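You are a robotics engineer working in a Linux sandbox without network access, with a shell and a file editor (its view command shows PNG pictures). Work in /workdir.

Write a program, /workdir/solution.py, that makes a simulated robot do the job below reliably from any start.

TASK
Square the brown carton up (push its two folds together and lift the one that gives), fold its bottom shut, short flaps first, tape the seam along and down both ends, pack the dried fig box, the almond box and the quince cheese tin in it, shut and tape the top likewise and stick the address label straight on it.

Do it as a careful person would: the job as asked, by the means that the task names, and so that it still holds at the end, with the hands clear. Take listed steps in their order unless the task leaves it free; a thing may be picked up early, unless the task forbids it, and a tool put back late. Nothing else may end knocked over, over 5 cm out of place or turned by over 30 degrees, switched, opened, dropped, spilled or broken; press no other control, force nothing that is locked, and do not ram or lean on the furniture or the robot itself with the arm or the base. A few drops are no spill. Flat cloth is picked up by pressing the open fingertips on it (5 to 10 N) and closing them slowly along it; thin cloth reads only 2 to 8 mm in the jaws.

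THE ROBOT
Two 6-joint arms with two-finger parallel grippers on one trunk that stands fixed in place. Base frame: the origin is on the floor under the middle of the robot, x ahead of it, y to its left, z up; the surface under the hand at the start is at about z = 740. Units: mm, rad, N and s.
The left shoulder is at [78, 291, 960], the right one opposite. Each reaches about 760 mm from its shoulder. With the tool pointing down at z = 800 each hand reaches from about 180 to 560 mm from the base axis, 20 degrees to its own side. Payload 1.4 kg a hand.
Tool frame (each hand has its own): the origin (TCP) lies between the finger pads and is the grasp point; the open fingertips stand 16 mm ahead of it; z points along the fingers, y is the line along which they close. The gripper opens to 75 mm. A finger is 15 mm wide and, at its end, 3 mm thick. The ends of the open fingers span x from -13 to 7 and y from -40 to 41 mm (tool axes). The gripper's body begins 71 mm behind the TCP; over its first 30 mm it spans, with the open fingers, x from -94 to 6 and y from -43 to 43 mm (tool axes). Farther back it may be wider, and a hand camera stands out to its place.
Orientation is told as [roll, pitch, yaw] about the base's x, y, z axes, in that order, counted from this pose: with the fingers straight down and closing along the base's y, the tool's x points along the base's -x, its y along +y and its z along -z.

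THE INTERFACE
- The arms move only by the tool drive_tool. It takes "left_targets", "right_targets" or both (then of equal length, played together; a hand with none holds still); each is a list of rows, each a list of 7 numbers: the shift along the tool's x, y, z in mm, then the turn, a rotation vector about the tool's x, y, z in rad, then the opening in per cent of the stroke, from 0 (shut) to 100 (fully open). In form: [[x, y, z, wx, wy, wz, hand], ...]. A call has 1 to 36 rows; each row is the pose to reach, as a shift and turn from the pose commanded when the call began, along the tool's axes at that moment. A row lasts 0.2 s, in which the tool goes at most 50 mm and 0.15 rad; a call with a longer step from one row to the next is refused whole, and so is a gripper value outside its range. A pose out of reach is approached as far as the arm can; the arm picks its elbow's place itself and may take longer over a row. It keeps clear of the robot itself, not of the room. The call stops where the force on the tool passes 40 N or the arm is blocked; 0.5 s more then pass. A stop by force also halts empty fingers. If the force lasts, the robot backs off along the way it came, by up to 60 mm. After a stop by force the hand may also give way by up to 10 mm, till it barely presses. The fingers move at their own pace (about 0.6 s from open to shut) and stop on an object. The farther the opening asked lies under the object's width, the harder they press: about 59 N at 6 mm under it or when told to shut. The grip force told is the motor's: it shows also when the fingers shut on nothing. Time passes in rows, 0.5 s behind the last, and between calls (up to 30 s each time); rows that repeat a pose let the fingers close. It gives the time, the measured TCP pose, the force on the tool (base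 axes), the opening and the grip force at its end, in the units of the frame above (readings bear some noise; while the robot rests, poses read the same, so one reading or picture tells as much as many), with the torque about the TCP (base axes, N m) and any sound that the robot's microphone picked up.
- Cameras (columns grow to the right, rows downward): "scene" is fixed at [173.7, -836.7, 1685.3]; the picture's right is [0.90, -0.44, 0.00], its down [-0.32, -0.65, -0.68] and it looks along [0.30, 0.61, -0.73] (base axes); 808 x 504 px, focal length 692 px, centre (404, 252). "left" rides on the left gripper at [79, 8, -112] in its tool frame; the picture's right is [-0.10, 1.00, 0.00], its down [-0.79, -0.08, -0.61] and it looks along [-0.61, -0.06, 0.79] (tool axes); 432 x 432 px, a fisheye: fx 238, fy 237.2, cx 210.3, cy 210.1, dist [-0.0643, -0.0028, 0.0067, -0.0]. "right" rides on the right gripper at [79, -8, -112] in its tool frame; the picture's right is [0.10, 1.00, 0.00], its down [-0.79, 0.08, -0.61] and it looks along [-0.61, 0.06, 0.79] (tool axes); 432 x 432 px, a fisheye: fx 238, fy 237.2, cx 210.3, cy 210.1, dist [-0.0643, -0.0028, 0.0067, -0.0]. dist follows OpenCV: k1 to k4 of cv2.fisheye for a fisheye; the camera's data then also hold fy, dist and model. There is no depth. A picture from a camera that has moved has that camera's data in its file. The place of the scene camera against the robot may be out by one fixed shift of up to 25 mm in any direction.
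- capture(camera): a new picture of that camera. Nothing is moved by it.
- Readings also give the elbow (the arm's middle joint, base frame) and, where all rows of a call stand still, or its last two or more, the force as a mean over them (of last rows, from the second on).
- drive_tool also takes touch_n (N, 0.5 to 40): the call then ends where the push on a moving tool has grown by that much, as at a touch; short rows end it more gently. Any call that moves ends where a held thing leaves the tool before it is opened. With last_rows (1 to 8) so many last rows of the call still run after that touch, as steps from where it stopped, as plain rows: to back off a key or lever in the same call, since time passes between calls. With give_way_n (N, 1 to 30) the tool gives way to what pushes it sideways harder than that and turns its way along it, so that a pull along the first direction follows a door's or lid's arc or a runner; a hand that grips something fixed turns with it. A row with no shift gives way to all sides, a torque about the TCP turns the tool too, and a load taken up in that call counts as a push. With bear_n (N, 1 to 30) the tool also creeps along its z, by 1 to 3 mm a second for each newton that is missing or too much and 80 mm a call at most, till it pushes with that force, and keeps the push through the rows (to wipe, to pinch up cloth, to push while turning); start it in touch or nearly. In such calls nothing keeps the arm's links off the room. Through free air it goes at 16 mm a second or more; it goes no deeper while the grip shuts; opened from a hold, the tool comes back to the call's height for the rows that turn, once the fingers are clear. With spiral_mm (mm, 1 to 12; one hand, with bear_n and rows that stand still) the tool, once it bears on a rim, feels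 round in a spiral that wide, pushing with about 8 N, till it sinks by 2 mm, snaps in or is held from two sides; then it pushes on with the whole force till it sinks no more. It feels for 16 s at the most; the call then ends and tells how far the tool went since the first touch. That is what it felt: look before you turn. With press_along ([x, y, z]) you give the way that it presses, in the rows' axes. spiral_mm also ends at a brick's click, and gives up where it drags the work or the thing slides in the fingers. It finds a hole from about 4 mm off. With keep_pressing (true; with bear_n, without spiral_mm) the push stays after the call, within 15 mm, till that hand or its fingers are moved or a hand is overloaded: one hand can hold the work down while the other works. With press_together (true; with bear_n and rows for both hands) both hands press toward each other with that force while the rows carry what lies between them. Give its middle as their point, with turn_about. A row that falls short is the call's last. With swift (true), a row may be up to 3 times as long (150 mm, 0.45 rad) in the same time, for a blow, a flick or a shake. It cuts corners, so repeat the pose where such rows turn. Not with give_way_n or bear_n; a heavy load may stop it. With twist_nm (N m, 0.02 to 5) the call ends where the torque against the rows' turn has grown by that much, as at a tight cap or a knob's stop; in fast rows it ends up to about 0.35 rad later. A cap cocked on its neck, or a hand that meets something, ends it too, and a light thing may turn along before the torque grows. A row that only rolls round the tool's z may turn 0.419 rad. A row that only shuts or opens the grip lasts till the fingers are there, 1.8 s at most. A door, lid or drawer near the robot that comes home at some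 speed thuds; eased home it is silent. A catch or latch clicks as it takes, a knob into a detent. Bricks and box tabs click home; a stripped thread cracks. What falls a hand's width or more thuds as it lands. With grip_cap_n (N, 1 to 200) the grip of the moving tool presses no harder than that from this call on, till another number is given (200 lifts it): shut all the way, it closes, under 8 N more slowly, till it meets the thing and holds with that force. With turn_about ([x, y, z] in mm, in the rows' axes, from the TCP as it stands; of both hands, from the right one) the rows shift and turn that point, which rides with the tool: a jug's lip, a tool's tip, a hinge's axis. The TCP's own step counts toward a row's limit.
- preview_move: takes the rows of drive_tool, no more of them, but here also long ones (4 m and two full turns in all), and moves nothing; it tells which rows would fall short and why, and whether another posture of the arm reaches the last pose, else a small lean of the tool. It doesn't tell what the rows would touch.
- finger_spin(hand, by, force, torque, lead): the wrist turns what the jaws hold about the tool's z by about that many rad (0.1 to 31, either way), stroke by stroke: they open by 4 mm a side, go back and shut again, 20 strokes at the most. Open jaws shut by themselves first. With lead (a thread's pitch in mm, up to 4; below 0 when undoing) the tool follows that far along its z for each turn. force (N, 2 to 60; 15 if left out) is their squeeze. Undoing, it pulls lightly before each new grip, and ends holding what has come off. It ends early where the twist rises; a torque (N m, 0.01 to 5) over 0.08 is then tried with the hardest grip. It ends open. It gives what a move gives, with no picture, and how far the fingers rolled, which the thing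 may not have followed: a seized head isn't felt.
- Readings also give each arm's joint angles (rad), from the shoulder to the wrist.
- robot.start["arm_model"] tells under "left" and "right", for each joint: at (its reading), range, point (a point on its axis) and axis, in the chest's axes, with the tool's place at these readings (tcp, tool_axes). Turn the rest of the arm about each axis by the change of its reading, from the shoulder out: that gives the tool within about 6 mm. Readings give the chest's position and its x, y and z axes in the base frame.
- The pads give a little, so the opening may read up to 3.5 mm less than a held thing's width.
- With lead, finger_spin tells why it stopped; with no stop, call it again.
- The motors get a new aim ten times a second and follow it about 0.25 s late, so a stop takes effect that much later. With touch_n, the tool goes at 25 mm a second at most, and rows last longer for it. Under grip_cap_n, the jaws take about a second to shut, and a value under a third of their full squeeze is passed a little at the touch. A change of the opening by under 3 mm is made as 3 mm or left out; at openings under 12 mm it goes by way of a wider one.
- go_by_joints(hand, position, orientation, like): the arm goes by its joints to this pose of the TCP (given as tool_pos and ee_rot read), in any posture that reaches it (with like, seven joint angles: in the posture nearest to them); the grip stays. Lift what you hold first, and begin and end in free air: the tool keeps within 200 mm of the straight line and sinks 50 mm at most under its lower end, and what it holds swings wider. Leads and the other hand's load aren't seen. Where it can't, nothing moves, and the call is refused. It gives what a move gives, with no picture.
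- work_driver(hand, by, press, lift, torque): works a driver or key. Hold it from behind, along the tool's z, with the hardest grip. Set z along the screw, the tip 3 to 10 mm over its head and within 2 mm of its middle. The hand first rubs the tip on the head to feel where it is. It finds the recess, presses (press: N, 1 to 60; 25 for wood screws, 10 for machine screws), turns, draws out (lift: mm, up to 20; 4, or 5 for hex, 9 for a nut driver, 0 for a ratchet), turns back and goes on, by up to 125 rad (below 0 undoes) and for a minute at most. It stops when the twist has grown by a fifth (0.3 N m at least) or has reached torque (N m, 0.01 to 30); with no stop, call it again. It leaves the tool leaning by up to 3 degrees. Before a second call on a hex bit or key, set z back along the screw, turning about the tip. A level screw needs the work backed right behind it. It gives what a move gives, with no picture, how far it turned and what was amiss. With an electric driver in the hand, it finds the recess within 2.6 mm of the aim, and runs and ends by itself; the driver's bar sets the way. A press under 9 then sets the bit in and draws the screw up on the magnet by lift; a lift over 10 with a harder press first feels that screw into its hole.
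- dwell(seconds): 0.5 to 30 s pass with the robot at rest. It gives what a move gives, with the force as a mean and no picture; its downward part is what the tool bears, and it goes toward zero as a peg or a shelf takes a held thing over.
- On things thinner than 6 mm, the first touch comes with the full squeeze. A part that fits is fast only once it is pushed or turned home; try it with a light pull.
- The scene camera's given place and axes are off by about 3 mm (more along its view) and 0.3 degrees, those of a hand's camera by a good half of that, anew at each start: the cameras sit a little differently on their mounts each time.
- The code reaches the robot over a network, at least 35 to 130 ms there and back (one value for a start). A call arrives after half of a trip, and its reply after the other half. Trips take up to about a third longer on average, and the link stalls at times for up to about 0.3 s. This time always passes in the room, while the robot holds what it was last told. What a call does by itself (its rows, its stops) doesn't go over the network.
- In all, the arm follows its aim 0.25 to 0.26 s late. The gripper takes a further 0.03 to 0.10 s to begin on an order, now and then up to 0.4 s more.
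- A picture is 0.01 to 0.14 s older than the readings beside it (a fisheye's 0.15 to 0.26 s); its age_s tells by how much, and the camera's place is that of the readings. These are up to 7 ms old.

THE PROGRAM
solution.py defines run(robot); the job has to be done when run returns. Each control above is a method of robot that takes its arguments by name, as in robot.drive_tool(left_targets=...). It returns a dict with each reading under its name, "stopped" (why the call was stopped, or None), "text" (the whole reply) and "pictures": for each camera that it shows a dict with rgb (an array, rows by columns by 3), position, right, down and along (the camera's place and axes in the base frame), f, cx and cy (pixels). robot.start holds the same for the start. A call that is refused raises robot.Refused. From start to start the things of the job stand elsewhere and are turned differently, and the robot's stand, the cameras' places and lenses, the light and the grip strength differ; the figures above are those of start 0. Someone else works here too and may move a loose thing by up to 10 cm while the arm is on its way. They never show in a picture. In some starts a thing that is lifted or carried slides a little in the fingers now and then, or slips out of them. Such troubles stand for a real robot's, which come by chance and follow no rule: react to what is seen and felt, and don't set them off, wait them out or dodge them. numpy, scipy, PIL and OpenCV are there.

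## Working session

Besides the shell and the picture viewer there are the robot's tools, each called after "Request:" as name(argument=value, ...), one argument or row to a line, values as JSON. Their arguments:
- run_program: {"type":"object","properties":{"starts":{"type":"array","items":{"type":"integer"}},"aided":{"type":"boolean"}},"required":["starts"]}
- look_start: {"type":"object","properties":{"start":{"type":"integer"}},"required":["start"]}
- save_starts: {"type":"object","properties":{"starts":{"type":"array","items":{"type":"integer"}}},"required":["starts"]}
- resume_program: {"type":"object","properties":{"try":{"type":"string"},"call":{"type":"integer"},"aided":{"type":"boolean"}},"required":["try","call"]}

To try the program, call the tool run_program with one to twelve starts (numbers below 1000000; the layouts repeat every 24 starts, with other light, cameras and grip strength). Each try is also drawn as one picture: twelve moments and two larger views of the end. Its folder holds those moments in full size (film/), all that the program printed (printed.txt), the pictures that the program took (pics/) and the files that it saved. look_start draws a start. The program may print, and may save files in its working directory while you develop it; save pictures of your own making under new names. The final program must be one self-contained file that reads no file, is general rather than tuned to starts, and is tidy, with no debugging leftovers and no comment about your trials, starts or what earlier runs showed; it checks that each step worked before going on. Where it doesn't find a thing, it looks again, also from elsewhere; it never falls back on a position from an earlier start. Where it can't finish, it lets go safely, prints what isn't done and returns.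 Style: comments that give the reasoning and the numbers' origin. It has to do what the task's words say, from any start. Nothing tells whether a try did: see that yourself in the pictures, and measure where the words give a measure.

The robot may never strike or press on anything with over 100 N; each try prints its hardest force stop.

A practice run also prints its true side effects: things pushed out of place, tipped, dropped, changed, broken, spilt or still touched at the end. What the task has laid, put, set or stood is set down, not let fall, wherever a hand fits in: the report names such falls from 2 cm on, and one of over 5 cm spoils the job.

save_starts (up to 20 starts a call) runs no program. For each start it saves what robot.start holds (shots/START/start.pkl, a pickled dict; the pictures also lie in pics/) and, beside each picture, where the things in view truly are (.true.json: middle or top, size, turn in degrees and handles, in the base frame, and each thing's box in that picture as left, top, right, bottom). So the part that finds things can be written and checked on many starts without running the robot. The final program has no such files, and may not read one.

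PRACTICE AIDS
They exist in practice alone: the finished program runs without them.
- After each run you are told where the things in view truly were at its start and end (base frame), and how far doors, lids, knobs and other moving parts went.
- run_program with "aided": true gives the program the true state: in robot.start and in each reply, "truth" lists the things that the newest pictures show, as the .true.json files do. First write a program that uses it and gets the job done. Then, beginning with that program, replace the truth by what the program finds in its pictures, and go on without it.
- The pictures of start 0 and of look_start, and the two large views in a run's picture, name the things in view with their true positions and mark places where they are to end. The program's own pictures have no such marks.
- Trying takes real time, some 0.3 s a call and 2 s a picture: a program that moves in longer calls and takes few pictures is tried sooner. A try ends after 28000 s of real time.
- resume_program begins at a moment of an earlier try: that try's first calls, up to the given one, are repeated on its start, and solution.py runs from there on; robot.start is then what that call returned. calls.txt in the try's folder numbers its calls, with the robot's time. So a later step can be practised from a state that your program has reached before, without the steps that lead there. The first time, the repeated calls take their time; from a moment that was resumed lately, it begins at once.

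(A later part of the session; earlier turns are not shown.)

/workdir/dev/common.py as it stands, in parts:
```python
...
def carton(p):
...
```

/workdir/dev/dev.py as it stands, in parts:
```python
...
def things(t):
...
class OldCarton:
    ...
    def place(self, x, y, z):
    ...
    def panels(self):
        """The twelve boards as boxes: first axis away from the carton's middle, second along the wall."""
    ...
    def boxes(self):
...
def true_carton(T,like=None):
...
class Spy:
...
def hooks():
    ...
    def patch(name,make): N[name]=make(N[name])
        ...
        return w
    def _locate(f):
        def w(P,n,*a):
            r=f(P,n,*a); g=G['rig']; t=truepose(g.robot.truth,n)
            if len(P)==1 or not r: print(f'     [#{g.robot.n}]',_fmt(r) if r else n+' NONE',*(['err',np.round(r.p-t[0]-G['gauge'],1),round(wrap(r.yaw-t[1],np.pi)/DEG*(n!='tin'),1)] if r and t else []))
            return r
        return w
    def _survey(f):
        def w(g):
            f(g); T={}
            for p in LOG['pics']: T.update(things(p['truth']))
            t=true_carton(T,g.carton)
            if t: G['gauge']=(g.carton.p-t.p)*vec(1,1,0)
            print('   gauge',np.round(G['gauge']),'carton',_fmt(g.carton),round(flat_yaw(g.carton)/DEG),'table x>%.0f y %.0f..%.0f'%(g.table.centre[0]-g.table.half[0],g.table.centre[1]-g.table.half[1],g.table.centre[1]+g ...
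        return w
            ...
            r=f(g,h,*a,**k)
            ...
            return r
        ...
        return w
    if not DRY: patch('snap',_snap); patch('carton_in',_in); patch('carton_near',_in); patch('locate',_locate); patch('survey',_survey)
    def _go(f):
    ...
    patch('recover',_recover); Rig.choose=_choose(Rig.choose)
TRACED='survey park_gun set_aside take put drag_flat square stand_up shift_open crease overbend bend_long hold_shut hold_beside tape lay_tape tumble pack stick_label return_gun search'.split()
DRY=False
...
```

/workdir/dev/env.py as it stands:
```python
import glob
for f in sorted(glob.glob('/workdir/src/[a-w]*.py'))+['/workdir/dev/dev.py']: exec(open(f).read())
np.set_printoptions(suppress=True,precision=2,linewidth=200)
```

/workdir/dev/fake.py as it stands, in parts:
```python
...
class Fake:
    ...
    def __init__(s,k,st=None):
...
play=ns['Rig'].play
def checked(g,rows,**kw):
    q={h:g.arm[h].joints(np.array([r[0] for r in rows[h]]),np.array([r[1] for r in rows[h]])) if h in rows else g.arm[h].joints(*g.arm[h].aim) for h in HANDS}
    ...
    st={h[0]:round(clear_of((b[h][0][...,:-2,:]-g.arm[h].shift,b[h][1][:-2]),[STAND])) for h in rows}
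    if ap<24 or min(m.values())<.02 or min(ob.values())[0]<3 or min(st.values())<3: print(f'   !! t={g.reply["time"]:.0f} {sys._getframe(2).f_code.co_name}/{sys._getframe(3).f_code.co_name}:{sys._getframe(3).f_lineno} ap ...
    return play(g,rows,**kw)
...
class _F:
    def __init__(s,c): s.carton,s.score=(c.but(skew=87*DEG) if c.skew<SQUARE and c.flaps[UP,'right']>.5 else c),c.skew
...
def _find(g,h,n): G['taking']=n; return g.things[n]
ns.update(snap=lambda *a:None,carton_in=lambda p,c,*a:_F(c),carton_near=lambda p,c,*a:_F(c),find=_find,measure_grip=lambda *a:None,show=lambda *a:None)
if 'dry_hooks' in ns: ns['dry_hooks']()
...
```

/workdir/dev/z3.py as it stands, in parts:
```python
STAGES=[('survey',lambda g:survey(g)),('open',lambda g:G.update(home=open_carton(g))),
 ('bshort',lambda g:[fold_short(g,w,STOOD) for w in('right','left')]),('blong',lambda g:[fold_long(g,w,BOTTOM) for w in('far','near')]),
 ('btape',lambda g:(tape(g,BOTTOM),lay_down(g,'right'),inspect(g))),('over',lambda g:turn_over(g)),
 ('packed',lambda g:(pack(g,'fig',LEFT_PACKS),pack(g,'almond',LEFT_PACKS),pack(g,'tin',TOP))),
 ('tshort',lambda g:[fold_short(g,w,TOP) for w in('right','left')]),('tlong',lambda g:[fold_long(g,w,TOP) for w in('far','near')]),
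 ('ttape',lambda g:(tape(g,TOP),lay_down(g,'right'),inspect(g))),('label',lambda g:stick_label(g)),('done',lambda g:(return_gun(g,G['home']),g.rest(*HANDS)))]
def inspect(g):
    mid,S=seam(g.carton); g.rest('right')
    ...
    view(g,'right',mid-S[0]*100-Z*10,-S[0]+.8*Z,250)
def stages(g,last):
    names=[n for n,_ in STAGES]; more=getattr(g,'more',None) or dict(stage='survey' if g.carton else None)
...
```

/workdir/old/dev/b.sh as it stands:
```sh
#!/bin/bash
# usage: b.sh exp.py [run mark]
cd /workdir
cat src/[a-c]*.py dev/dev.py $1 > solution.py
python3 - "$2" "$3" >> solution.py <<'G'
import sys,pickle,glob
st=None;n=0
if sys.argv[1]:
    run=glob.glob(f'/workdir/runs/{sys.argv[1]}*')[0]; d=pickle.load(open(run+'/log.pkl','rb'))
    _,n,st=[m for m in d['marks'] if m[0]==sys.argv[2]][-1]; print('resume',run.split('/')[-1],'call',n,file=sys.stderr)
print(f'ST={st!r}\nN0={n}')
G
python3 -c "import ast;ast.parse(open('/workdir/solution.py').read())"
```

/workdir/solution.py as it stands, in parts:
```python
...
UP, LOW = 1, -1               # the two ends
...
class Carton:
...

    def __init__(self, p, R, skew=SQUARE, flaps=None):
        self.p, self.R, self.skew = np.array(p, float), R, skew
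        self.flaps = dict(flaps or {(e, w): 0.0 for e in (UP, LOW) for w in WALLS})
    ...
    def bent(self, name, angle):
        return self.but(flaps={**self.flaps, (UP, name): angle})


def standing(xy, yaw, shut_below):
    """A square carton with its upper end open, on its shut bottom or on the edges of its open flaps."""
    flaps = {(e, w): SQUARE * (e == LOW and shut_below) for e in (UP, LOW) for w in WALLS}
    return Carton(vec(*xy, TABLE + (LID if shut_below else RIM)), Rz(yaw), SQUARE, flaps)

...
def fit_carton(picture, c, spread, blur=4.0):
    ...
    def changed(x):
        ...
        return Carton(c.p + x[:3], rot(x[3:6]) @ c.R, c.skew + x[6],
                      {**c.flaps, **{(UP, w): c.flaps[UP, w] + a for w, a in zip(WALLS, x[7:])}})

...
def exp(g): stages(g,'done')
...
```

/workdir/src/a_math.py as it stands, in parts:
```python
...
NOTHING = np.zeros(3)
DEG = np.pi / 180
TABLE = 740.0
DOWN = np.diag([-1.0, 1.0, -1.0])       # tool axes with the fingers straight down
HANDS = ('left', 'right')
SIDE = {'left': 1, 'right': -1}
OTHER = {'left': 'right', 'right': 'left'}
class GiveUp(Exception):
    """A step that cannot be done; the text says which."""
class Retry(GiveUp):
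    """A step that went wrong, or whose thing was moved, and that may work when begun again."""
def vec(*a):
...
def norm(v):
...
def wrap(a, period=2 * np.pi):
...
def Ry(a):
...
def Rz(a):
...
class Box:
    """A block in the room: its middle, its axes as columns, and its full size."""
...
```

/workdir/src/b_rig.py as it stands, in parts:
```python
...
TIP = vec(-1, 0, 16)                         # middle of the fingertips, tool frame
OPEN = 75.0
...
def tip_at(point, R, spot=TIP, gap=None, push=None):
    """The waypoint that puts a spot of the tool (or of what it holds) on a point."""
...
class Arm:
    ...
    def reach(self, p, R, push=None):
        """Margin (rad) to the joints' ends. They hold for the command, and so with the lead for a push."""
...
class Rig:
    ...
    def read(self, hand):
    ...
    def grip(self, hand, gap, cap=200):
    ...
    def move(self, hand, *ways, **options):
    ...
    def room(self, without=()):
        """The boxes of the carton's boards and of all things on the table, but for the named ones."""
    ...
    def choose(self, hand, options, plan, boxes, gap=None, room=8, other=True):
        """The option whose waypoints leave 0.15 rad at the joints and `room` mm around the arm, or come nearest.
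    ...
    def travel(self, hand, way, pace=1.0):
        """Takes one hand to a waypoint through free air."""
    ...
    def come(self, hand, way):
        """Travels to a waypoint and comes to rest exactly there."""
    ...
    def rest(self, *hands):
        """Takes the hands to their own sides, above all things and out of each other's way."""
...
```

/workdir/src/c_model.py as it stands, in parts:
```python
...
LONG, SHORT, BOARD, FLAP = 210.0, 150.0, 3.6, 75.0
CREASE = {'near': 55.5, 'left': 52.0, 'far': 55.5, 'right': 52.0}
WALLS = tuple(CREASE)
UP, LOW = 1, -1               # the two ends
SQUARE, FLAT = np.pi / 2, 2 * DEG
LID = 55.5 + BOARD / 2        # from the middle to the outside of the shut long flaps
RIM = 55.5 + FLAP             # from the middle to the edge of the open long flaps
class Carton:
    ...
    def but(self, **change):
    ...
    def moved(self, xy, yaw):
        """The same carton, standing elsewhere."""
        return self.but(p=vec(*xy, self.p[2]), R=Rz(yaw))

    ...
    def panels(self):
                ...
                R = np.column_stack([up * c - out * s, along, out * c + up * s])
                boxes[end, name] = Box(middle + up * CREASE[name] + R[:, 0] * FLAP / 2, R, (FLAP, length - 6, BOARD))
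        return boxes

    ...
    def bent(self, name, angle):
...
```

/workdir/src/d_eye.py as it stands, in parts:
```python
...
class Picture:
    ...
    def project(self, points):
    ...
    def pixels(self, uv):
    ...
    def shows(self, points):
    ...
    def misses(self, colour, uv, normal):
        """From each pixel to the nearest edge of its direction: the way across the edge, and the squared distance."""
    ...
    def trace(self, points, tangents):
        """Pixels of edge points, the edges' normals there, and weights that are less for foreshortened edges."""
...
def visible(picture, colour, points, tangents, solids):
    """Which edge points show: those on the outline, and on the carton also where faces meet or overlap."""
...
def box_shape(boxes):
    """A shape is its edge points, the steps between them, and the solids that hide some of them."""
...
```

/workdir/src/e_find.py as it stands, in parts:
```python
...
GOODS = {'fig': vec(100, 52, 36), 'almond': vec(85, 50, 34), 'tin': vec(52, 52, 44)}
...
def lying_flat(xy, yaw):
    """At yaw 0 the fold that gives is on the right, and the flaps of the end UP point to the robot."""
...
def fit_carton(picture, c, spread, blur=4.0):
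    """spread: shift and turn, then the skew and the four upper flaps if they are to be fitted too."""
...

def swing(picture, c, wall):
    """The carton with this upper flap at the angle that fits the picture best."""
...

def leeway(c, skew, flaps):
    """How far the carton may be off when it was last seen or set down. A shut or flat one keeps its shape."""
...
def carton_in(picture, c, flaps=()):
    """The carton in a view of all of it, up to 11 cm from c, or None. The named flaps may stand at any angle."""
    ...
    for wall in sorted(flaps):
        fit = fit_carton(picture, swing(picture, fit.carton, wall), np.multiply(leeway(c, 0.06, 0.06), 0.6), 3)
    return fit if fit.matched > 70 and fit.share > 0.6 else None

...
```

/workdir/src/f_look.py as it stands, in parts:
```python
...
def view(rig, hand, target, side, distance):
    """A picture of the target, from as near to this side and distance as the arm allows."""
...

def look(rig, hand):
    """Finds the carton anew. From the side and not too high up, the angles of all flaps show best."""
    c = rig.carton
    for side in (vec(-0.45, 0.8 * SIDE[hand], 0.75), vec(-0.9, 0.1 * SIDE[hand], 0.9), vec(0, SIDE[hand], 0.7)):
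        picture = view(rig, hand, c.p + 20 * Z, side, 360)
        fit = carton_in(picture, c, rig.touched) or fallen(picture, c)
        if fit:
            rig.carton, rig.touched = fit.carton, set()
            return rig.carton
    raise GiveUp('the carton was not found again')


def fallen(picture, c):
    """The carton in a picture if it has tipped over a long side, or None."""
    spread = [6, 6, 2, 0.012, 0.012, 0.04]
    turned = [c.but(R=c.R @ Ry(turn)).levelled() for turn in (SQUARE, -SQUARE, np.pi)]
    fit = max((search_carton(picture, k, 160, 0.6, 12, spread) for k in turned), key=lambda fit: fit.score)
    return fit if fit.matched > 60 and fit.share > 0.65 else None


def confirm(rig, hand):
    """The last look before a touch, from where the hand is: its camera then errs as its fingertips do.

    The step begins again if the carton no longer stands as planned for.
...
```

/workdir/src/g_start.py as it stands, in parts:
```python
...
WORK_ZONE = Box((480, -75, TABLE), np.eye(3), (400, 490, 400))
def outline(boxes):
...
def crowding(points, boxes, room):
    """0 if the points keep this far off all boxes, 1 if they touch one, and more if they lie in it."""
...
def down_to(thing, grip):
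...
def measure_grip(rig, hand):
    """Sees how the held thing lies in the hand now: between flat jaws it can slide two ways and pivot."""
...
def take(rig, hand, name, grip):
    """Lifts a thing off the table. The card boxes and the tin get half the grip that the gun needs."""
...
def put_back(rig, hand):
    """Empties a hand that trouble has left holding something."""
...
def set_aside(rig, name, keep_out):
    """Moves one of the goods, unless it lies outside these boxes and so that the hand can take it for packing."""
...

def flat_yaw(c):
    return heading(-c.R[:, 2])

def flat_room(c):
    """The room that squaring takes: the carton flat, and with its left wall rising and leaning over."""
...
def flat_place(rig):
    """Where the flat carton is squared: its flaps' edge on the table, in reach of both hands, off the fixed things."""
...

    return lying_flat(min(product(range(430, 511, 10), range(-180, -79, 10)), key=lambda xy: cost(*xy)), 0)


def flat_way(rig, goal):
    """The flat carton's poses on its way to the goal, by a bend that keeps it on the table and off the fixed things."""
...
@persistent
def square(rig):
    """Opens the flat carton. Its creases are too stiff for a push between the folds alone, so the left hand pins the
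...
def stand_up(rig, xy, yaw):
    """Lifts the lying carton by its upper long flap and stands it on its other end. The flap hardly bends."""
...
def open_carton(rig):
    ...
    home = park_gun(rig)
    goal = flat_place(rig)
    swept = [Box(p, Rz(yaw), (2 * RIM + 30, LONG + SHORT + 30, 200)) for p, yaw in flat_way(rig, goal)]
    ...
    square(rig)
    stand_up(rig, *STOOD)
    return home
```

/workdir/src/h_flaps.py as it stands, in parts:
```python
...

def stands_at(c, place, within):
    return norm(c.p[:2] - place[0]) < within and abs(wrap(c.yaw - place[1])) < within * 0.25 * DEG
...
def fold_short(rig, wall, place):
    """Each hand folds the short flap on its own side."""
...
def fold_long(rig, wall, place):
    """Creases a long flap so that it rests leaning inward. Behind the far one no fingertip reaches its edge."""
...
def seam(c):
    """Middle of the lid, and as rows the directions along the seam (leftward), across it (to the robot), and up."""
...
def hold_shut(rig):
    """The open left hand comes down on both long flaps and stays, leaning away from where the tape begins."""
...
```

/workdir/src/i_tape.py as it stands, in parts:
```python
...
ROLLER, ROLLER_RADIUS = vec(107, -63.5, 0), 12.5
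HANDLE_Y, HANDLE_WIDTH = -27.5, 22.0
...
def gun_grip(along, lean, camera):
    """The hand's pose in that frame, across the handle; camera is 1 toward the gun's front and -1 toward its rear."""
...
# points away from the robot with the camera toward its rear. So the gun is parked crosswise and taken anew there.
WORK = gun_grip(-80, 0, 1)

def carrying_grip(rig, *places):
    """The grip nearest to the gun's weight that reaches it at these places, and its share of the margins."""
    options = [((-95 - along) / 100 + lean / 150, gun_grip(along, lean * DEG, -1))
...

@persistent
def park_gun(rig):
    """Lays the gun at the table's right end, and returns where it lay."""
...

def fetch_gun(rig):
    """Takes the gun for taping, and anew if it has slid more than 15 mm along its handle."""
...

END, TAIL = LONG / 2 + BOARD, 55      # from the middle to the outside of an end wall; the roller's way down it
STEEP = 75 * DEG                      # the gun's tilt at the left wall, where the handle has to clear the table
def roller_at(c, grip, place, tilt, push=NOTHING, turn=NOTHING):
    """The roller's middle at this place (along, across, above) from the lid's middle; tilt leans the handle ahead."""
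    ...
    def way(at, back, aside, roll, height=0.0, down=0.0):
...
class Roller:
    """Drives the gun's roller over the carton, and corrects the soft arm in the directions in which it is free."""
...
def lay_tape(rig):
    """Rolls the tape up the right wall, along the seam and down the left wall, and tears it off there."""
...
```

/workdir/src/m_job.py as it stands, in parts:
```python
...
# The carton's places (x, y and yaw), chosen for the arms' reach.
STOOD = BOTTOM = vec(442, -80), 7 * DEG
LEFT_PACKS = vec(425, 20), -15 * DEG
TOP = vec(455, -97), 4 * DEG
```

View /workdir/v/s.png

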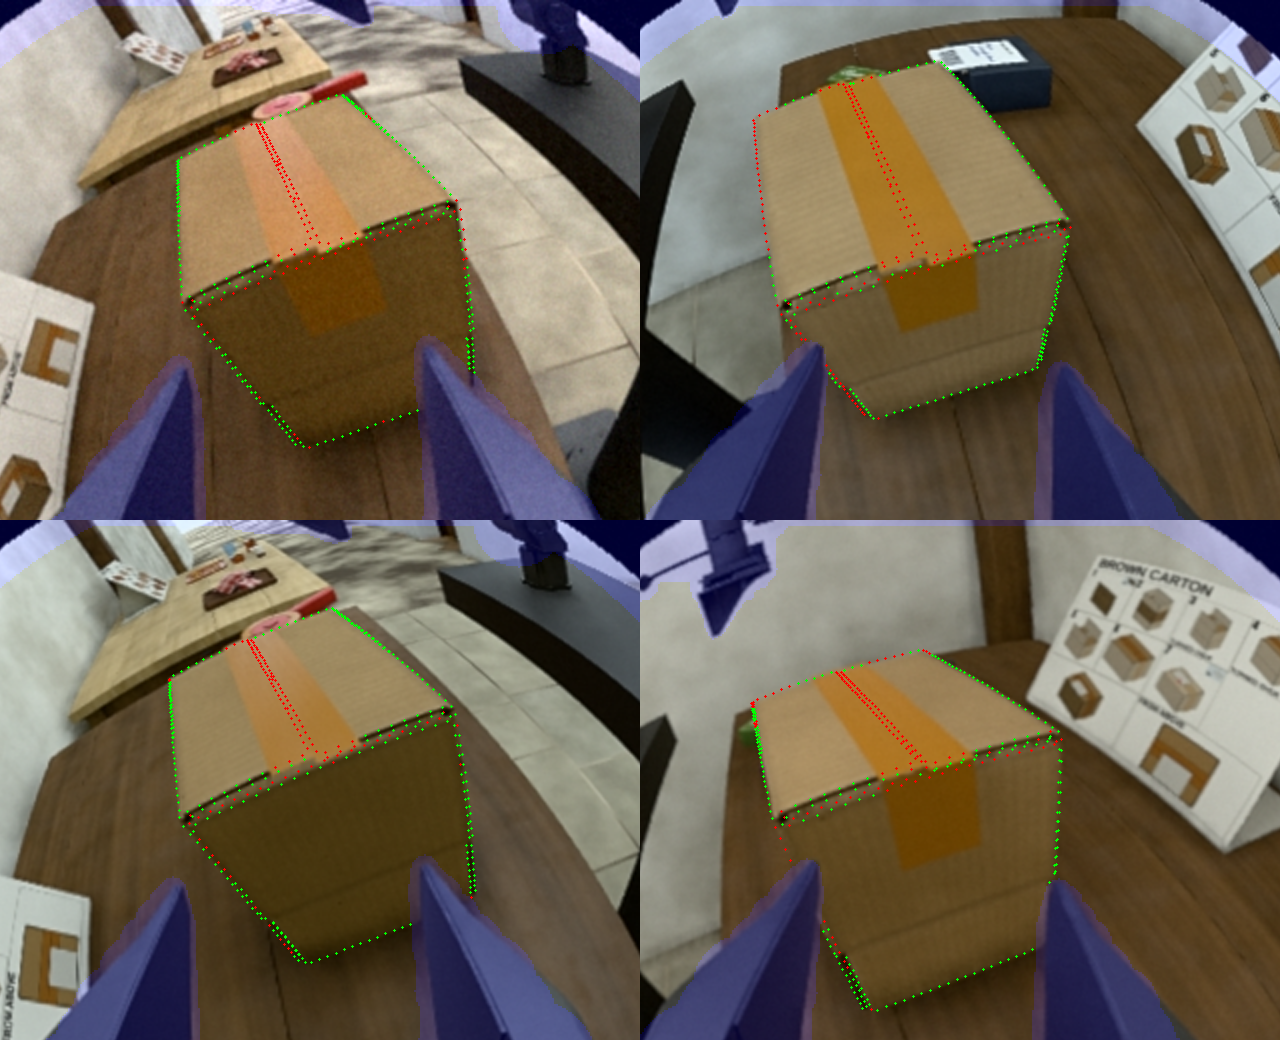

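```bash
cd /workdir; export OMP_NUM_THREADS=1; cat > dev/ed.py <<'E'
def sub(f,a,b):
    f='/workdir/src/'+f+'.py' if '/' not in f else f
    s=open(f).read(); assert s.count(a)==1,(f,a[:60],s.count(a)); open(f,'w').write(s.replace(a,b))
def between(f,a,b,new):
    f='/workdir/src/'+f+'.py' if '/' not in f else f
    s=open(f).read(); assert s.count(a)==1,(f,a,s.count(a)); i=s.index(a); j=s.index(b,i) if b else len(s); open(f,'w').write(s[:i]+new+s[j:])
E
python3 - <<'E'
exec(open('dev/ed.py').read())
sub('c_model',"""                boxes[end, name] = Box(middle + up * CREASE[name] + R[:, 0] * FLAP / 2, R, (FLAP, length - 6, BOARD))
""","""                width = FLAP + BOARD * (self.flaps[end, name] == SQUARE)      # tape hides the gap between shut flaps
                boxes[end, name] = Box(middle + up * CREASE[name] + R[:, 0] * width / 2, R, (width, length - 6, BOARD))
""")
between('e_find','def swing(','def leeway','''def swing(sightings, wall):
    """The angle of this upper flap that best fits the pictures, each of which comes with the carton as it shows it."""
    def score(picture, c, angle):
        points, tangents, flap = box_shape([c.bent(wall, angle).panels()[UP, wall]])
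        seen = visible(picture, 'brown', points, tangents, c.boxes([(UP, wall)]) + flap)
        uv, normal, weight = picture.trace(points[seen], tangents[seen])
        return weight @ (np.exp(-picture.misses('brown', uv, normal)[1] / 8) - 0.35) - 2 * abs(angle - c.flaps[UP, wall])

    return max(np.arange(-15, 160, 3) * DEG, key=lambda angle: sum(score(*sighting, angle) for sighting in sightings))


def refit(picture, c):
    return fit_carton(picture, c, np.multiply(leeway(c, 0.06, 0.06), 0.6), 3)


''')
sub('e_find',"""        fit = fit_carton(picture, swing(picture, fit.carton, wall), np.multiply(leeway(c, 0.06, 0.06), 0.6), 3)
    return fit if fit.matched > 70 and fit.share > 0.6 else None""","""        fit = refit(picture, fit.carton.bent(wall, swing([(picture, fit.carton)], wall)))
    return fit if fit.matched > 70 and fit.share > 0.55 else None""")
between('f_look','def look(','def fallen','''def look(rig, hand):
    """Finds the carton anew. A flap that is seen face on does not show its angle, so bent flaps take two views."""
    c, sightings = rig.carton, []
    for side in (vec(-0.45, 0.8 * SIDE[hand], 0.75), vec(-0.7, 0.1 * SIDE[hand], 1), vec(0, SIDE[hand], 0.7)):
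        picture = view(rig, hand, c.p + 20 * Z, side, 360)
        fit = carton_in(picture, c, rig.touched) or fallen(picture, c)
        if fit:
            rig.carton = fit.carton
            sightings.append((picture, fit.carton.but(flaps=c.flaps)))
        if len(sightings) > bool(rig.touched):
            break
    if not sightings:
        raise GiveUp('the carton was not found again')
    for wall in sorted(rig.touched):
        rig.carton = rig.carton.bent(wall, swing(sightings, wall))
        sightings = [(picture, k.but(flaps=rig.carton.flaps)) for picture, k in sightings]
    for picture, k in sightings[::-1] if rig.touched else ():
        rig.carton = refit(picture, k.but(flaps=rig.carton.flaps)).carton
    rig.touched = set()
    return rig.carton


''')
# drag
between('g_start','def flat_yaw','def flat_room','')
between('g_start','def flat_way','@persistent\ndef square','''def sliding_way(rig, place):
    """The carton's middle and yaw on its way to a place, by a bend that keeps it off the fixed things."""
    c, fixed = rig.carton, [rig.things[name] for name in ('label', 'leaflet', 'gun')]
    rim = (outline(c.boxes())[::2] - c.p) @ Rz(c.yaw)

    def poses(bend):
        return [(c.p + vec(*place[0] - c.p[:2], 0) * t + bend * np.sin(np.pi * t), c.yaw + wrap(place[1] - c.yaw) * t)
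                for t in np.linspace(0, 1, 7)]

    def cost(bend):
        return norm(bend) / 200 + sum(crowding(p + rim @ Rz(yaw).T, fixed, 20) for p, yaw in poses(bend))

    return poses(min((vec(x, y, 0) for x, y in product((0, -20, -40, -60), (0, -30, 30))), key=cost))


@persistent
def drag(rig, place):
    """Slides the flat or shut carton with one open hand on it: the tips grip three times as well as the table does."""
    def ways(spot, roll, lean, *stages):
        R = Rz(roll) @ DOWN @ Ry(-lean)
        return [tip_at(p + Rz(yaw) @ spot + Z * height, Rz(yaw) @ R, TIP, OPEN, push) for (p, yaw), height, push in stages]

    flat = rig.carton.skew < 30 * DEG
    spots = ([vec(x, y, BOARD + SHORT / 2 * np.sin(FLAT)) for x, y in product((0, -45, 45), (-25, -75))] if flat else
             [vec(0, y, LID) for y in (-25, 25)])
    # The carton stays some 4 degrees behind the hand's turn.
    beyond = lambda: (place[0], place[1] + np.clip(wrap(place[1] - rig.carton.yaw), -4 * DEG, 4 * DEG))
    path = sliding_way(rig, beyond())
    options = [(norm(spot[:2] - (0, -25)) / 400 + lean / 100, spot, roll * DEG, lean * DEG)
               for spot, roll, lean in product(spots, range(-180, 180, 30), (0, 12, 24))]
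    plan = lambda *o: ways(*o, (path[0], 60, None), (path[-1], 60, None), *[(pose, 0, -10 * Z) for pose in path[::2]])
    plans = {h: rig.choose(h, options, plan, list(rig.things.values()), OPEN, other=False) for h in HANDS}
    hand = 'right' if plans['right'][0] > plans['left'][0] - 0.2 else 'left'
    how = plans[hand][1]
    put_back(rig, hand)
    rig.rest(OTHER[hand])
    rig.come(hand, *ways(*how, (path[0], 60, None)))
    confirm(rig, hand)
    path = sliding_way(rig, beyond())
    rig.move(hand, *ways(*how, (path[0], 10, None)), speed=15)
    rig.move(hand, *ways(*how, (path[0], 0, None), (path[0], -1, -10 * Z)), speed=4)
    # The table's friction, 0.27 of the 13 N on it, is pushed for in advance: the soft wrist would trail by 15 mm.
    drags = [(b, -1, -10 * Z + 3 * (b[0] - a[0]) / max(norm(b[0] - a[0]), 8)) for a, b in zip(path, path[1:])]
    rig.move(hand, *ways(*how, *drags), speed=8, turn=0.05, hold=1)
    rig.carton = rig.carton.moved(*place)
    rig.move(hand, *ways(*how, (path[-1], 0, NOTHING), (path[-1], 60, None)), speed=15, hold=1)
    look(rig, hand)


def stands_at(c, place, within):
    """Whether the carton is within so many mm of the place, and a quarter as many degrees."""
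    return norm(c.p[:2] - place[0]) < within and abs(wrap(c.yaw - place[1])) < within * 0.25 * DEG


def slide(rig, place, within):
    for _ in range(3):
        if not stands_at(rig.carton, place, within):
            drag(rig, place)


''')
sub('g_start',"return lying_flat(min(product(range(430, 511, 10), range(-180, -79, 10)), key=lambda xy: cost(*xy)), 0)","return vec(*min(product(range(430, 511, 10), range(-180, -79, 10)), key=lambda xy: cost(*xy))), 0.0")
between('g_start',"    goal = flat_place(rig)","    square(rig)",'''    place = flat_place(rig)
    swept = [Box(p, Rz(yaw), (2 * RIM + 30, LONG + SHORT + 30, 200)) for p, yaw in sliding_way(rig, place)]
    fold = Box(vec(*place[0] - (110, 185), TABLE), np.eye(3), (120, 90, 200))       # where the right hand comes down
    for name in sorted(GOODS, key=lambda name: -abs(rig.things[name].p[1])):
        set_aside(rig, name, swept + [WORK_ZONE, fold])
    slide(rig, place, 18)
''')
between('h_flaps','def stands_at','@persistent\ndef shift_open','')
sub('c_model','''        """The same carton, standing elsewhere."""
        return self.but(p=vec(*xy, self.p[2]), R=Rz(yaw))''','''        """The same carton elsewhere on the table."""
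        return self.but(p=vec(*xy, self.p[2]), R=Rz(yaw - self.yaw) @ self.R)''')
# tape
sub('i_tape',"WORK = gun_grip(-80, 0, 1)","WORK = gun_grip(-80, -12 * DEG, 1)")
sub('i_tape','"""The grip nearest to the gun\'s weight that reaches it at these places, and its share of the margins."""','"""The grip nearest to the gun\'s weight that reaches it at these places."""')
between('i_tape','def fetch_gun','END, TAIL','''def fetch_gun(rig, grip):
    """Takes the gun for taping, and anew if it has slid more than 15 mm along its handle."""
    arm = rig.arm['right']
    if arm.holding and norm(arm.grip[0] - grip[0]) > 15:
        put_back(rig, 'right')
    if not arm.holding:
        if rig.choose('right', [(0,)], lambda: down_to(rig.things['gun'], grip), rig.room(['gun']), 50, 5, False)[0] < 0.3:
            park_gun(rig)
        take(rig, 'right', 'gun', grip)


''')
between('i_tape','@persistent\ndef tape(',None,'''def taping_grip(rig):
    """The grip that leaves the arm most room on the roller's way, and its share of the margins.

    At the left wall the arm is nearly straight, and each degree that the gun is turned takes 8 mm of its reach.
    A hand that leans toward the gun's front gains reach there, and loses it at the right wall.
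    """
    r = ROLLER_RADIUS
    stages = [(vec(-END - r - 30, 0, -TAIL), 0, NOTHING), (vec(-END - r + 9, 0, -TAIL), 0, 5.5 * X),
              (vec(END + r + 10, 0, 0), STEEP, vec(1, 0, -2)), (vec(END + r + 18, 0, -TAIL), STEEP, NOTHING)]
    plan = lambda grip: [roller_at(rig.carton, grip, *stage, Z * turn) for stage in stages
                         for turn in (0, rig.carton.skew - SQUARE - 2 * DEG)]
    options = [(abs(lean + 14) / 50, gun_grip(-80, lean * DEG, 1)) for lean in range(-16, 1, 2)]
    return rig.choose('right', options, plan, list(rig.things.values()), HANDLE_WIDTH, room=10, other=False)


@persistent
def tape(rig, place):
    if taping_grip(rig)[0] < 0.8:
        put_back(rig, 'right')
        (shift_open if rig.carton.flaps[UP, 'far'] < 70 * DEG else slide)(rig, place, 10)
    fetch_gun(rig, *taping_grip(rig)[1])
    rig.travel('right', *Roller(rig).ways((-END - ROLLER_RADIUS - 45, -TAIL, 0, 0, 0)))
    hold_shut(rig)
    rig.come('right', *Roller(rig).ways((-END - ROLLER_RADIUS - 30, -TAIL, 0, 0, 0)))
    measure_grip(rig, 'right')
    if norm(rig.arm['right'].grip[0] - WORK[0]) > 15:
        raise Retry('the gun slides in the hand')
    lay_tape(rig)


@persistent
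def lay_down(rig, hand):
    put_back(rig, hand)


@persistent
def taped(rig):
    """Whether tape lies on both flaps all along the seam and 35 mm down each end.

    Its log(red / blue) exceeds that of the card beside it by 0.5 to 2, but from one side glare may wash it out.
    """
    c = look(rig, 'right')
    if min(c.flaps[UP, 'near'], c.flaps[UP, 'far']) < 75 * DEG:
        return False
    rig.carton = c.but(flaps={**c.flaps, **{(UP, wall): SQUARE for wall in WALLS}})
    spots = [(t, 0) for t in range(-90, 91, 10)] + [(end * END, -z) for end in (-1, 1) for z in range(15, 36, 5)]
    covered = np.zeros((2, len(spots)), bool)
    for hand, end in (('right', -1), ('left', 1), ('left', 0)):
        if not covered.all():
            middle, S = seam(rig.carton)
            rig.rest(OTHER[hand])
            picture = view(rig, hand, middle + S[0] * end * 80, vec(end, 1 - abs(end), 0.9) @ S, 260)
            middle, S = seam(refit(picture, rig.carton).carton)
            points = middle + np.array(spots) @ S[::2]
            orange = cv2.GaussianBlur(picture.redness + picture.yellowness, (0, 0), 1.2)
            at = lambda off: orange[picture.pixels(picture.project(points + off * S[1]))]
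            facing = np.array([z == 0 or t * end > 0 for t, z in spots]) & picture.shows(points)
            covered |= [facing & (at(off) > (at(52) + at(-52)) / 2 + 0.25) for off in (-8, 8)]
    return covered.all()


def shut_and_tape(rig, place):
    for wall in ('right', 'left'):
        fold_short(rig, wall, place)
    for wall in ('far', 'near'):
        fold_long(rig, wall, place)
    seal(rig, place)


def seal(rig, place):
    """Tapes the seam, with a second strip over the first where that has not held all the way."""
    for _ in range(4):
        tape(rig, place)
        lay_down(rig, 'right')
        if taped(rig):
            return
    raise GiveUp('the tape does not stick')
''')
sub('m_job',"STOOD = BOTTOM =","BOTTOM =")
sub('g_start',"stand_up(rig, *STOOD)","stand_up(rig, *BOTTOM)")
sub('/workdir/dev/z3.py',"fold_short(g,w,STOOD)","fold_short(g,w,BOTTOM)")
sub('/workdir/dev/z3.py',"(tape(g,BOTTOM),lay_down(g,'right'),inspect(g))","seal(g,BOTTOM)")
sub('/workdir/dev/z3.py',"(tape(g,TOP),lay_down(g,'right'),inspect(g))","seal(g,TOP)")
between('/workdir/dev/z3.py','def inspect','def stages','')
sub('/workdir/dev/dev.py',"round(flat_yaw(g.carton)/DEG)","round(g.carton.yaw/DEG)")
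sub('/workdir/dev/dev.py',"put drag_flat square","put drag taped square")
sub('/workdir/dev/dev.py',"    def _locate(f):","""    def _look(f):
        def w(g,h):
            T=set(g.touched); k=f(g,h); t=true_carton(g.robot.truth,k)
            if T and t: print('      =>',' '.join(f"{x} {k.flaps[UP,x]/DEG:.0f} (true {t.flaps[UP,x]/DEG:.0f})" for x in T))
            return k
        return w
    def _locate(f):""")
sub('/workdir/dev/dev.py',"patch('locate',_locate);","patch('locate',_locate); patch('look',_look);")
sub('/workdir/dev/fake.py',"measure_grip=lambda *a:None,","measure_grip=lambda *a:None,swing=lambda s,w:s[0][1].flaps[UP,w],refit=lambda p,c:_F(c),taped=lambda g:[g.touched.clear()],")
E
dev/b.sh done; python3 dev/fake.py -q 0 4 2>&1 | cut -c1-150 | grep -E -A1 '!!|GIVE|^tape|drag|^sim|=====|rror' | grep -v '^--' | cut -c1-140
```

```text
========= 0
park_gun  t=0 #0
drag ([ 470 -120] 0d) t=64 #38
square  t=83 #47
tape ([442 -80] 7d) t=488 #182
  take right gun ([-80 -28  -6] R) t=488 #182
tape ([455 -97] 4d) t=1134 #452
  take right gun ([-80 -28  -6] R) t=1134 #452
   !! t=1234 go/w:2595 apart 66 reach {'r': 0.42} obst {'r': (93, 'label')} stand {'r': 1}
put right gun@[ 418 -586]35 t=1252 #505
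sim 1377 cpu 30
========= 4
park_gun  t=0 #0
drag ([ 470 -120] 0d) t=57 #36
   choose l 0.92 ([-45 -25   6] -60d 24d)
tape ([442 -80] 7d) t=491 #181
  take right gun ([-80 -28  -6] R) t=491 #181
tape ([455 -97] 4d) t=1141 #449
  take right gun ([-80 -28  -6] R) t=1141 #449
sim 1387 cpu 31
```

```bash
cd /workdir; export OMP_NUM_THREADS=1; python3 - <<'E'
exec(open('dev/ed.py').read())
sub('c_model',"""    def __init__(self, p, R, skew=SQUARE, flaps=None):
        self.p, self.R, self.skew = np.array(p, float), R, skew""","""    def __init__(self, p, R, skew=SQUARE, flaps=None, taped=()):
        self.p, self.R, self.skew, self.taped = np.array(p, float), R, skew, taped""")
sub('c_model',"BOARD * (self.flaps[end, name] == SQUARE)      #","BOARD * (end in self.taped)       #")
sub('c_model',"""        return self.but(flaps={**self.flaps, (UP, name): angle})
""","""        return self.but(flaps={**self.flaps, (UP, name): angle})

    def sealed(self):
        return self.but(flaps={**self.flaps, **{(UP, wall): SQUARE for wall in WALLS}}, taped=(UP, *self.taped))
""")
sub('c_model',"Rz(yaw), SQUARE, flaps)","Rz(yaw), SQUARE, flaps, (LOW,) * shut_below)")
sub('e_find',"{(UP, w): c.flaps[UP, w] + a for w, a in zip(WALLS, x[7:])}})","{(UP, w): c.flaps[UP, w] + a for w, a in zip(WALLS, x[7:])}}, c.taped)")
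sub('i_tape',"""    lay_tape(rig)


@persistent
def lay_down""","""    lay_tape(rig)
    rig.carton = rig.carton.sealed()


@persistent
def lay_down""")
sub('i_tape',"""        return False
    rig.carton = c.but(flaps={**c.flaps, **{(UP, wall): SQUARE for wall in WALLS}})
""","""        rig.carton = c.but(taped=tuple(set(c.taped) - {UP}))
        return False
    rig.carton = c.sealed()
""")
sub('/workdir/dev/fake.py',"{sys._getframe(2).f_code.co_name}/{sys._getframe(3).f_code.co_name}:{sys._getframe(3).f_lineno}","{where()}")
sub('/workdir/dev/fake.py',"def checked(","""def where():
    f=sys._getframe(2)
    while f.f_code.co_name in('w','go','move','roll','shift','travel','come','settle','grip_flap','leave_flap'): f=f.f_back
    return f'{f.f_code.co_name}:{f.f_lineno}'
def checked(""")
E
dev/b.sh done; python3 dev/fake.py 0 2>&1 | cut -c1-150 | sed -n '/mark tlong/,/mark ttape/p' | grep -v 'choose . 1.00 ([-0-9]*d [-0-9]*d [-0-9]*d' | cut -c1-140; grep -n "35 \* DEG, 0, 0" solution.py
```

```text
== mark tlong call 452 t=1134 cpu 26
tape ([455 -97] 4d) t=1134 #452
   choose r 1.00 (([-80 -28  -6] R))
   choose r 1.00 (([-80 -28  -6] R))
   choose r 1.00 ()
  take right gun ([-80 -28  -6] R) t=1134 #452
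  hold_shut  t=1157 #461
     choose l 1.00 (50 30d 0d)
  lay_tape  t=1169 #468
    hold_beside (([445 164 957] R . [ 0  1 -5]) ([443 201 945] R . [0 0 0]) ([444 183 890] R . [ 0 -4  0]) ([442 216 890] R . [0 0 0])) t=12
       choose l 0.67 (-10 -8d -28d -30d)
   !! t=1234 lay_tape:2106 apart 66 reach {'r': 0.42} obst {'r': (93, 'label')} stand {'r': 1}
put right gun@[ 418 -586]35 t=1252 #505
<lambda>  t=1267 #512
== mark ttape call 512 t=1267 cpu 28
2110:        roll(NOTHING, (END + r + out, z, 35 * DEG, 0, 0), speed=12)
```

```bash
cd /workdir; dev/b.sh done
```

```text
(no output)
```

Request:
run_program(
  starts=[4,7,1],
  aided=true,
)

```text
start 4: the program ran to its end; ended at 901 s after 392 calls; force stops 0; side effects: parcel gun is still touched; picture: runs/064_start4/film.png
truly, at the start (base frame, mm): dried fig box middle [434.0, 231.0, 758.0], turned 115.0 degrees; brown carton inside top [345.0, 7.0, 818.0], turned -105.0 degrees; almond box middle [365.0, 349.0, 757.0], turned 23.0 degrees; quince cheese tin middle [297.0, -309.0, 762.0], turned -113.0 degrees; address label middle [572.0, 267.0, 815.0], turned -70.0 degrees; brown carton back wall middle [355.0, -151.0, 751.0], turned to 178.0 degrees (shut 90.0, open 0.0); brown carton back bottom flap middle [264.0, -127.0, 751.0], turned to 0.0 degrees (shut 90.0, open 0.0); brown carton right wall middle [347.0, -180.0, 744.0], turned to 2.0 degrees (shut 90.0, open 0.0); brown carton right bottom flap middle [260.0, -157.0, 744.0], turned to -0.0 degrees (shut 90.0, open 0.0); brown carton back top flap middle [446.0, -175.0, 751.0], turned to 0.0 degrees (shut 90.0, open 0.0); brown carton right top flap middle [434.0, -203.0, 744.0], turned to -0.0 degrees (shut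 90.0, open 0.0); brown carton front bottom flap middle [302.0, 18.0, 742.0], turned to 0.0 degrees (shut 90.0, open 0.0); brown carton left wall middle [401.0, 23.0, 748.0], turned to 2.0 degrees (shut 90.0, open 0.0); brown carton left bottom flap middle [314.0, 46.0, 748.0], turned to 0.0 degrees (shut 90.0, open 0.0); brown carton front top flap middle [484.0, -30.0, 742.0], turned to 0.0 degrees (shut 90.0, open 0.0); brown carton left top flap middle [488.0, 0.0, 748.0], turned to 0.0 degrees (shut 90.0, open 0.0)
truly, at the end (base frame, mm): brown carton middle [384.0, -73.0, 871.0], turned -86.0 degrees; dried fig box middle [307.0, 243.0, 758.0], turned 165.0 degrees; almond box middle [365.0, 349.0, 757.0], turned 23.0 degrees; quince cheese tin middle [310.0, -404.0, 762.0], turned -38.0 degrees; address label middle [572.0, 267.0, 815.0], turned -70.0 degrees; red tape gun middle [471.0, -291.0, 991.0], turned -168.0 degrees; brown carton right bottom flap middle [467.0, -139.0, 921.0], turned to 92.8 degrees (shut 90.0, open 0.0); brown carton right wall middle [468.0, -177.0, 871.0], turned to 88.1 degrees (shut 90.0, open 0.0); brown carton left bottom flap middle [456.0, -1.0, 919.0], turned to 96.0 degrees (shut 90.0, open 0.0); brown carton front bottom flap middle [415.0, -71.0, 950.0], turned to 53.2 degrees (shut 90.0, open 0.0); brown carton back bottom flap middle [508.0, -69.0, 950.0], turned to 53.2 degrees (shut 90.0, open 0.0); brown carton left wall middle [454.0, 37.0, 871.0], turned to 88.1 degrees (shut 90.0, open 0.0); brown carton back wall middle [538.0, -68.0, 871.0], turned to 91.9 degrees (shut 90.0, open 0.0); brown carton right top flap middle [468.0, -177.0, 782.0], turned to 0.0 degrees (shut 90.0, open 0.0); brown carton left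 top flap middle [454.0, 37.0, 782.0], turned to -0.0 degrees (shut 90.0, open 0.0); brown carton front top flap middle [385.0, -73.0, 778.0], turned to 0.4 degrees (shut 90.0, open 0.0)
truly, parts that move: brown carton back wall turns from 90 (shut) to 0 (open) degrees: 178 at the start, 45.8 to 178 on the way, 91.9 at the end; brown carton back bottom flap turns from 90 (shut) to 0 (open) degrees: 0 at the start, -14.2 to 90.4 on the way, 53.2 at the end; brown carton right wall turns from 90 (shut) to 0 (open) degrees: 2 at the start, 2 to 134.2 on the way, 88.1 at the end; brown carton right bottom flap turns from 90 (shut) to 0 (open) degrees: -0 at the start, -0 to 153.2 on the way, 92.8 at the end; brown carton back top flap turns from 90 (shut) to 0 (open) degrees: 0 at the start, 0 to 2.8 on the way, 1.7 at the end; brown carton right top flap turns from 90 (shut) to 0 (open) degrees: -0 at the start, -0 to -0 on the way, 0 at the end; brown carton front bottom flap turns from 90 (shut) to 0 (open) degrees: 0 at the start, -1.8 to 90.5 on the way, 53.2 at the end; brown carton left wall turns from 90 (shut) to 0 (open) degrees: 2 at the start, 2 to 134.2 on the way, 88.1 at the end

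start 7: the program ran to its end; ended at 692 s after 297 calls; force stops 0; side effects: parcel gun is still touched; picture: runs/064_start7/film.png
truly, at the start (base frame, mm): brown carton middle [426.0, 23.0, 742.0], turned -96.0 degrees; dried fig box middle [354.0, 251.0, 758.0], turned -103.0 degrees; brown carton inside top [377.0, 29.0, 818.0], turned -96.0 degrees; almond box middle [325.0, 392.0, 757.0], turned -41.0 degrees; quince cheese tin middle [341.0, -250.0, 762.0], turned -82.0 degrees; address label middle [542.0, 301.0, 815.0], turned -115.0 degrees; brown carton back bottom flap middle [317.0, -116.0, 751.0], turned to 0.0 degrees (shut 90.0, open 0.0); brown carton right bottom flap middle [318.0, -146.0, 744.0], turned to -0.0 degrees (shut 90.0, open 0.0); brown carton back wall middle [411.0, -126.0, 751.0], turned to 178.0 degrees (shut 90.0, open 0.0); brown carton right wall middle [407.0, -156.0, 744.0], turned to 2.0 degrees (shut 90.0, open 0.0); brown carton front bottom flap middle [333.0, 33.0, 742.0], turned to 0.0 degrees (shut 90.0, open 0.0); brown carton left bottom flap middle [340.0, 63.0, 748.0], turned to 0.0 degrees (shut 90.0, open 0.0); label feeder middle [566.0, 291.0, 777.0], turned -115.0 degrees; brown carton left wall middle [429.0, 53.0, 748.0], turned to 2.0 degrees (shut 90.0, open 0.0); brown carton back top flap middle [504.0, -135.0, 751.0], turned to 0.0 degrees (shut 90.0, open 0.0); brown carton right top flap middle [497.0, -165.0, 744.0], turned to -0.0 degrees (shut 90.0, open 0.0)
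truly, at the end (base frame, mm): brown carton middle [351.0, -62.0, 871.0], turned -91.0 degrees; dried fig box middle [354.0, 251.0, 758.0], turned -103.0 degrees; brown carton inside top [428.0, -63.0, 921.0], turned -91.0 degrees; almond box middle [325.0, 392.0, 757.0], turned -41.0 degrees; quince cheese tin middle [345.0, -409.0, 762.0], turned -3.0 degrees; address label middle [542.0, 301.0, 815.0], turned -115.0 degrees; red tape gun middle [394.0, 151.0, 1084.0], turned -84.0 degrees; brown carton left bottom flap middle [427.0, 2.0, 922.0], turned to 92.1 degrees (shut 90.0, open 0.0); brown carton left wall middle [430.0, 40.0, 871.0], turned to 87.4 degrees (shut 90.0, open 0.0); brown carton front bottom flap middle [390.0, -63.0, 927.0], turned to 90.4 degrees (shut 90.0, open 0.0); brown carton back bottom flap middle [467.0, -70.0, 927.0], turned to 90.2 degrees (shut 90.0, open 0.0); brown carton right bottom flap middle [429.0, -135.0, 920.0], turned to 94.4 degrees (shut 90.0, open 0.0); brown carton left top flap middle [430.0, 40.0, 782.0], turned to -0.0 degrees (shut 90.0, open 0.0); brown carton right wall middle [427.0, -173.0, 871.0], turned to 87.4 degrees (shut 90.0, open 0.0); brown carton back wall middle [505.0, -71.0, 871.0], turned to 92.6 degrees (shut 90.0, open 0.0); label feeder middle [566.0, 291.0, 777.0], turned -115.0 degrees
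truly, parts that move: brown carton back bottom flap turns from 90 (shut) to 0 (open) degrees: 0 at the start, -16.2 to 90.4 on the way, 90.2 at the end; brown carton right bottom flap turns from 90 (shut) to 0 (open) degrees: -0 at the start, -0.1 to 155.7 on the way, 94.4 at the end; brown carton back wall turns from 90 (shut) to 0 (open) degrees: 178 at the start, 45.3 to 178 on the way, 92.6 at the end; brown carton right wall turns from 90 (shut) to 0 (open) degrees: 2 at the start, 2 to 134.7 on the way, 87.4 at the end; brown carton front bottom flap turns from 90 (shut) to 0 (open) degrees: 0 at the start, -1.5 to 90.4 on the way, 90.4 at the end; brown carton left bottom flap turns from 90 (shut) to 0 (open) degrees: 0 at the start, -0.3 to 152 on the way, 92.1 at the end; brown carton left wall turns from 90 (shut) to 0 (open) degrees: 2 at the start, 2 to 134.7 on the way, 87.4 at the end; brown carton back top flap turns from 90 (shut) to 0 (open) degrees: 0 at the start, 0 to 1.8 on the way, 0.8 at the end

start 1: the program ran to its end; ended at 1395 s after 593 calls; force stops 0; side effects: parcel gun is still touched; picture: runs/064_start1/film.png
truly, at the start (base frame, mm): brown carton middle [390.0, -7.0, 742.0], turned -80.0 degrees; dried fig box middle [284.0, 257.0, 758.0], turned 46.0 degrees; brown carton inside top [341.0, -16.0, 818.0], turned -80.0 degrees; almond box middle [436.0, 194.0, 757.0], turned 87.0 degrees; quince cheese tin middle [252.0, -309.0, 762.0], turned -74.0 degrees; address label middle [530.0, 266.0, 815.0], turned -76.0 degrees; brown carton back bottom flap middle [324.0, -171.0, 751.0], turned to 0.0 degrees (shut 90.0, open 0.0); brown carton back wall middle [416.0, -154.0, 751.0], turned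 to 178.0 degrees (shut 90.0, open 0.0); brown carton front bottom flap middle [297.0, -23.0, 742.0], turned to 0.0 degrees (shut 90.0, open 0.0); brown carton left bottom flap middle [296.0, 7.0, 748.0], turned to 0.0 degrees (shut 90.0, open 0.0); brown carton left wall middle [385.0, 23.0, 748.0], turned to 2.0 degrees (shut 90.0, open 0.0); brown carton back top flap middle [508.0, -138.0, 751.0], turned to 0.0 degrees (shut 90.0, open 0.0); brown carton front top flap middle [482.0, 10.0, 742.0], turned to 0.0 degrees (shut 90.0, open 0.0); brown carton left top flap middle [473.0, 39.0, 748.0], turned to 0.0 degrees (shut 90.0, open 0.0); red tape gun middle [449.0, -354.0, 769.0], turned 25.0 degrees; label feeder middle [555.0, 273.0, 777.0], turned -76.0 degrees
truly, at the end (base frame, mm): brown carton middle [400.0, -112.0, 871.0], turned -86.0 degrees; brown carton inside top [477.0, -107.0, 921.0], turned -86.0 degrees; almond box middle [406.0, 380.0, 757.0], turned -165.0 degrees; quince cheese tin middle [309.0, -413.0, 762.0], turned -40.0 degrees; address label middle [530.0, 266.0, 815.0], turned -76.0 degrees; red tape gun middle [442.0, 144.0, 1021.0], turned -86.0 degrees; brown carton left bottom flap middle [471.0, -41.0, 923.0], turned to 90.0 degrees (shut 90.0, open 0.0); brown carton front bottom flap middle [438.0, -110.0, 927.0], turned to 90.3 degrees (shut 90.0, open 0.0); brown carton left wall middle [469.0, -3.0, 871.0], turned to 87.6 degrees (shut 90.0, open 0.0); brown carton back bottom flap middle [516.0, -110.0, 927.0], turned to 90.1 degrees (shut 90.0, open 0.0); brown carton right bottom flap middle [484.0, -178.0, 921.0], turned to 92.8 degrees (shut 90.0, open 0.0); label feeder middle [555.0, 273.0, 777.0], turned -76.0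 degrees; brown carton back wall middle [554.0, -107.0, 871.0], turned to 92.4 degrees (shut 90.0, open 0.0); brown carton left top flap middle [469.0, -3.0, 782.0], turned to -0.0 degrees (shut 90.0, open 0.0); brown carton front top flap middle [400.0, -112.0, 778.0], turned to -0.2 degrees (shut 90.0, open 0.0); brown carton right wall middle [485.0, -216.0, 871.0], turned to 87.6 degrees (shut 90.0, open 0.0)
truly, parts that move: brown carton back bottom flap turns from 90 (shut) to 0 (open) degrees: 0 at the start, -15.8 to 90.4 on the way, 90.1 at the end; brown carton back wall turns from 90 (shut) to 0 (open) degrees: 178 at the start, 48.4 to 178 on the way, 92.4 at the end; brown carton front bottom flap turns from 90 (shut) to 0 (open) degrees: 0 at the start, -2.6 to 90.4 on the way, 90.3 at the end; brown carton left bottom flap turns from 90 (shut) to 0 (open) degrees: 0 at the start, 0 to 154.4 on the way, 90 at the end; brown carton left wall turns from 90 (shut) to 0 (open) degrees: 2 at the start, 2 to 131.6 on the way, 87.6 at the end; brown carton back top flap turns from 90 (shut) to 0 (open) degrees: 0 at the start, 0 to 4.1 on the way, 1 at the end; brown carton front top flap turns from 90 (shut) to 0 (open) degrees: 0 at the start, -1.7 to 2.8 on the way, -0.2 at the end; brown carton left top flap turns from 90 (shut) to 0 (open) degrees: 0 at the start, 0 to 0 on the way, -0 at the end
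```

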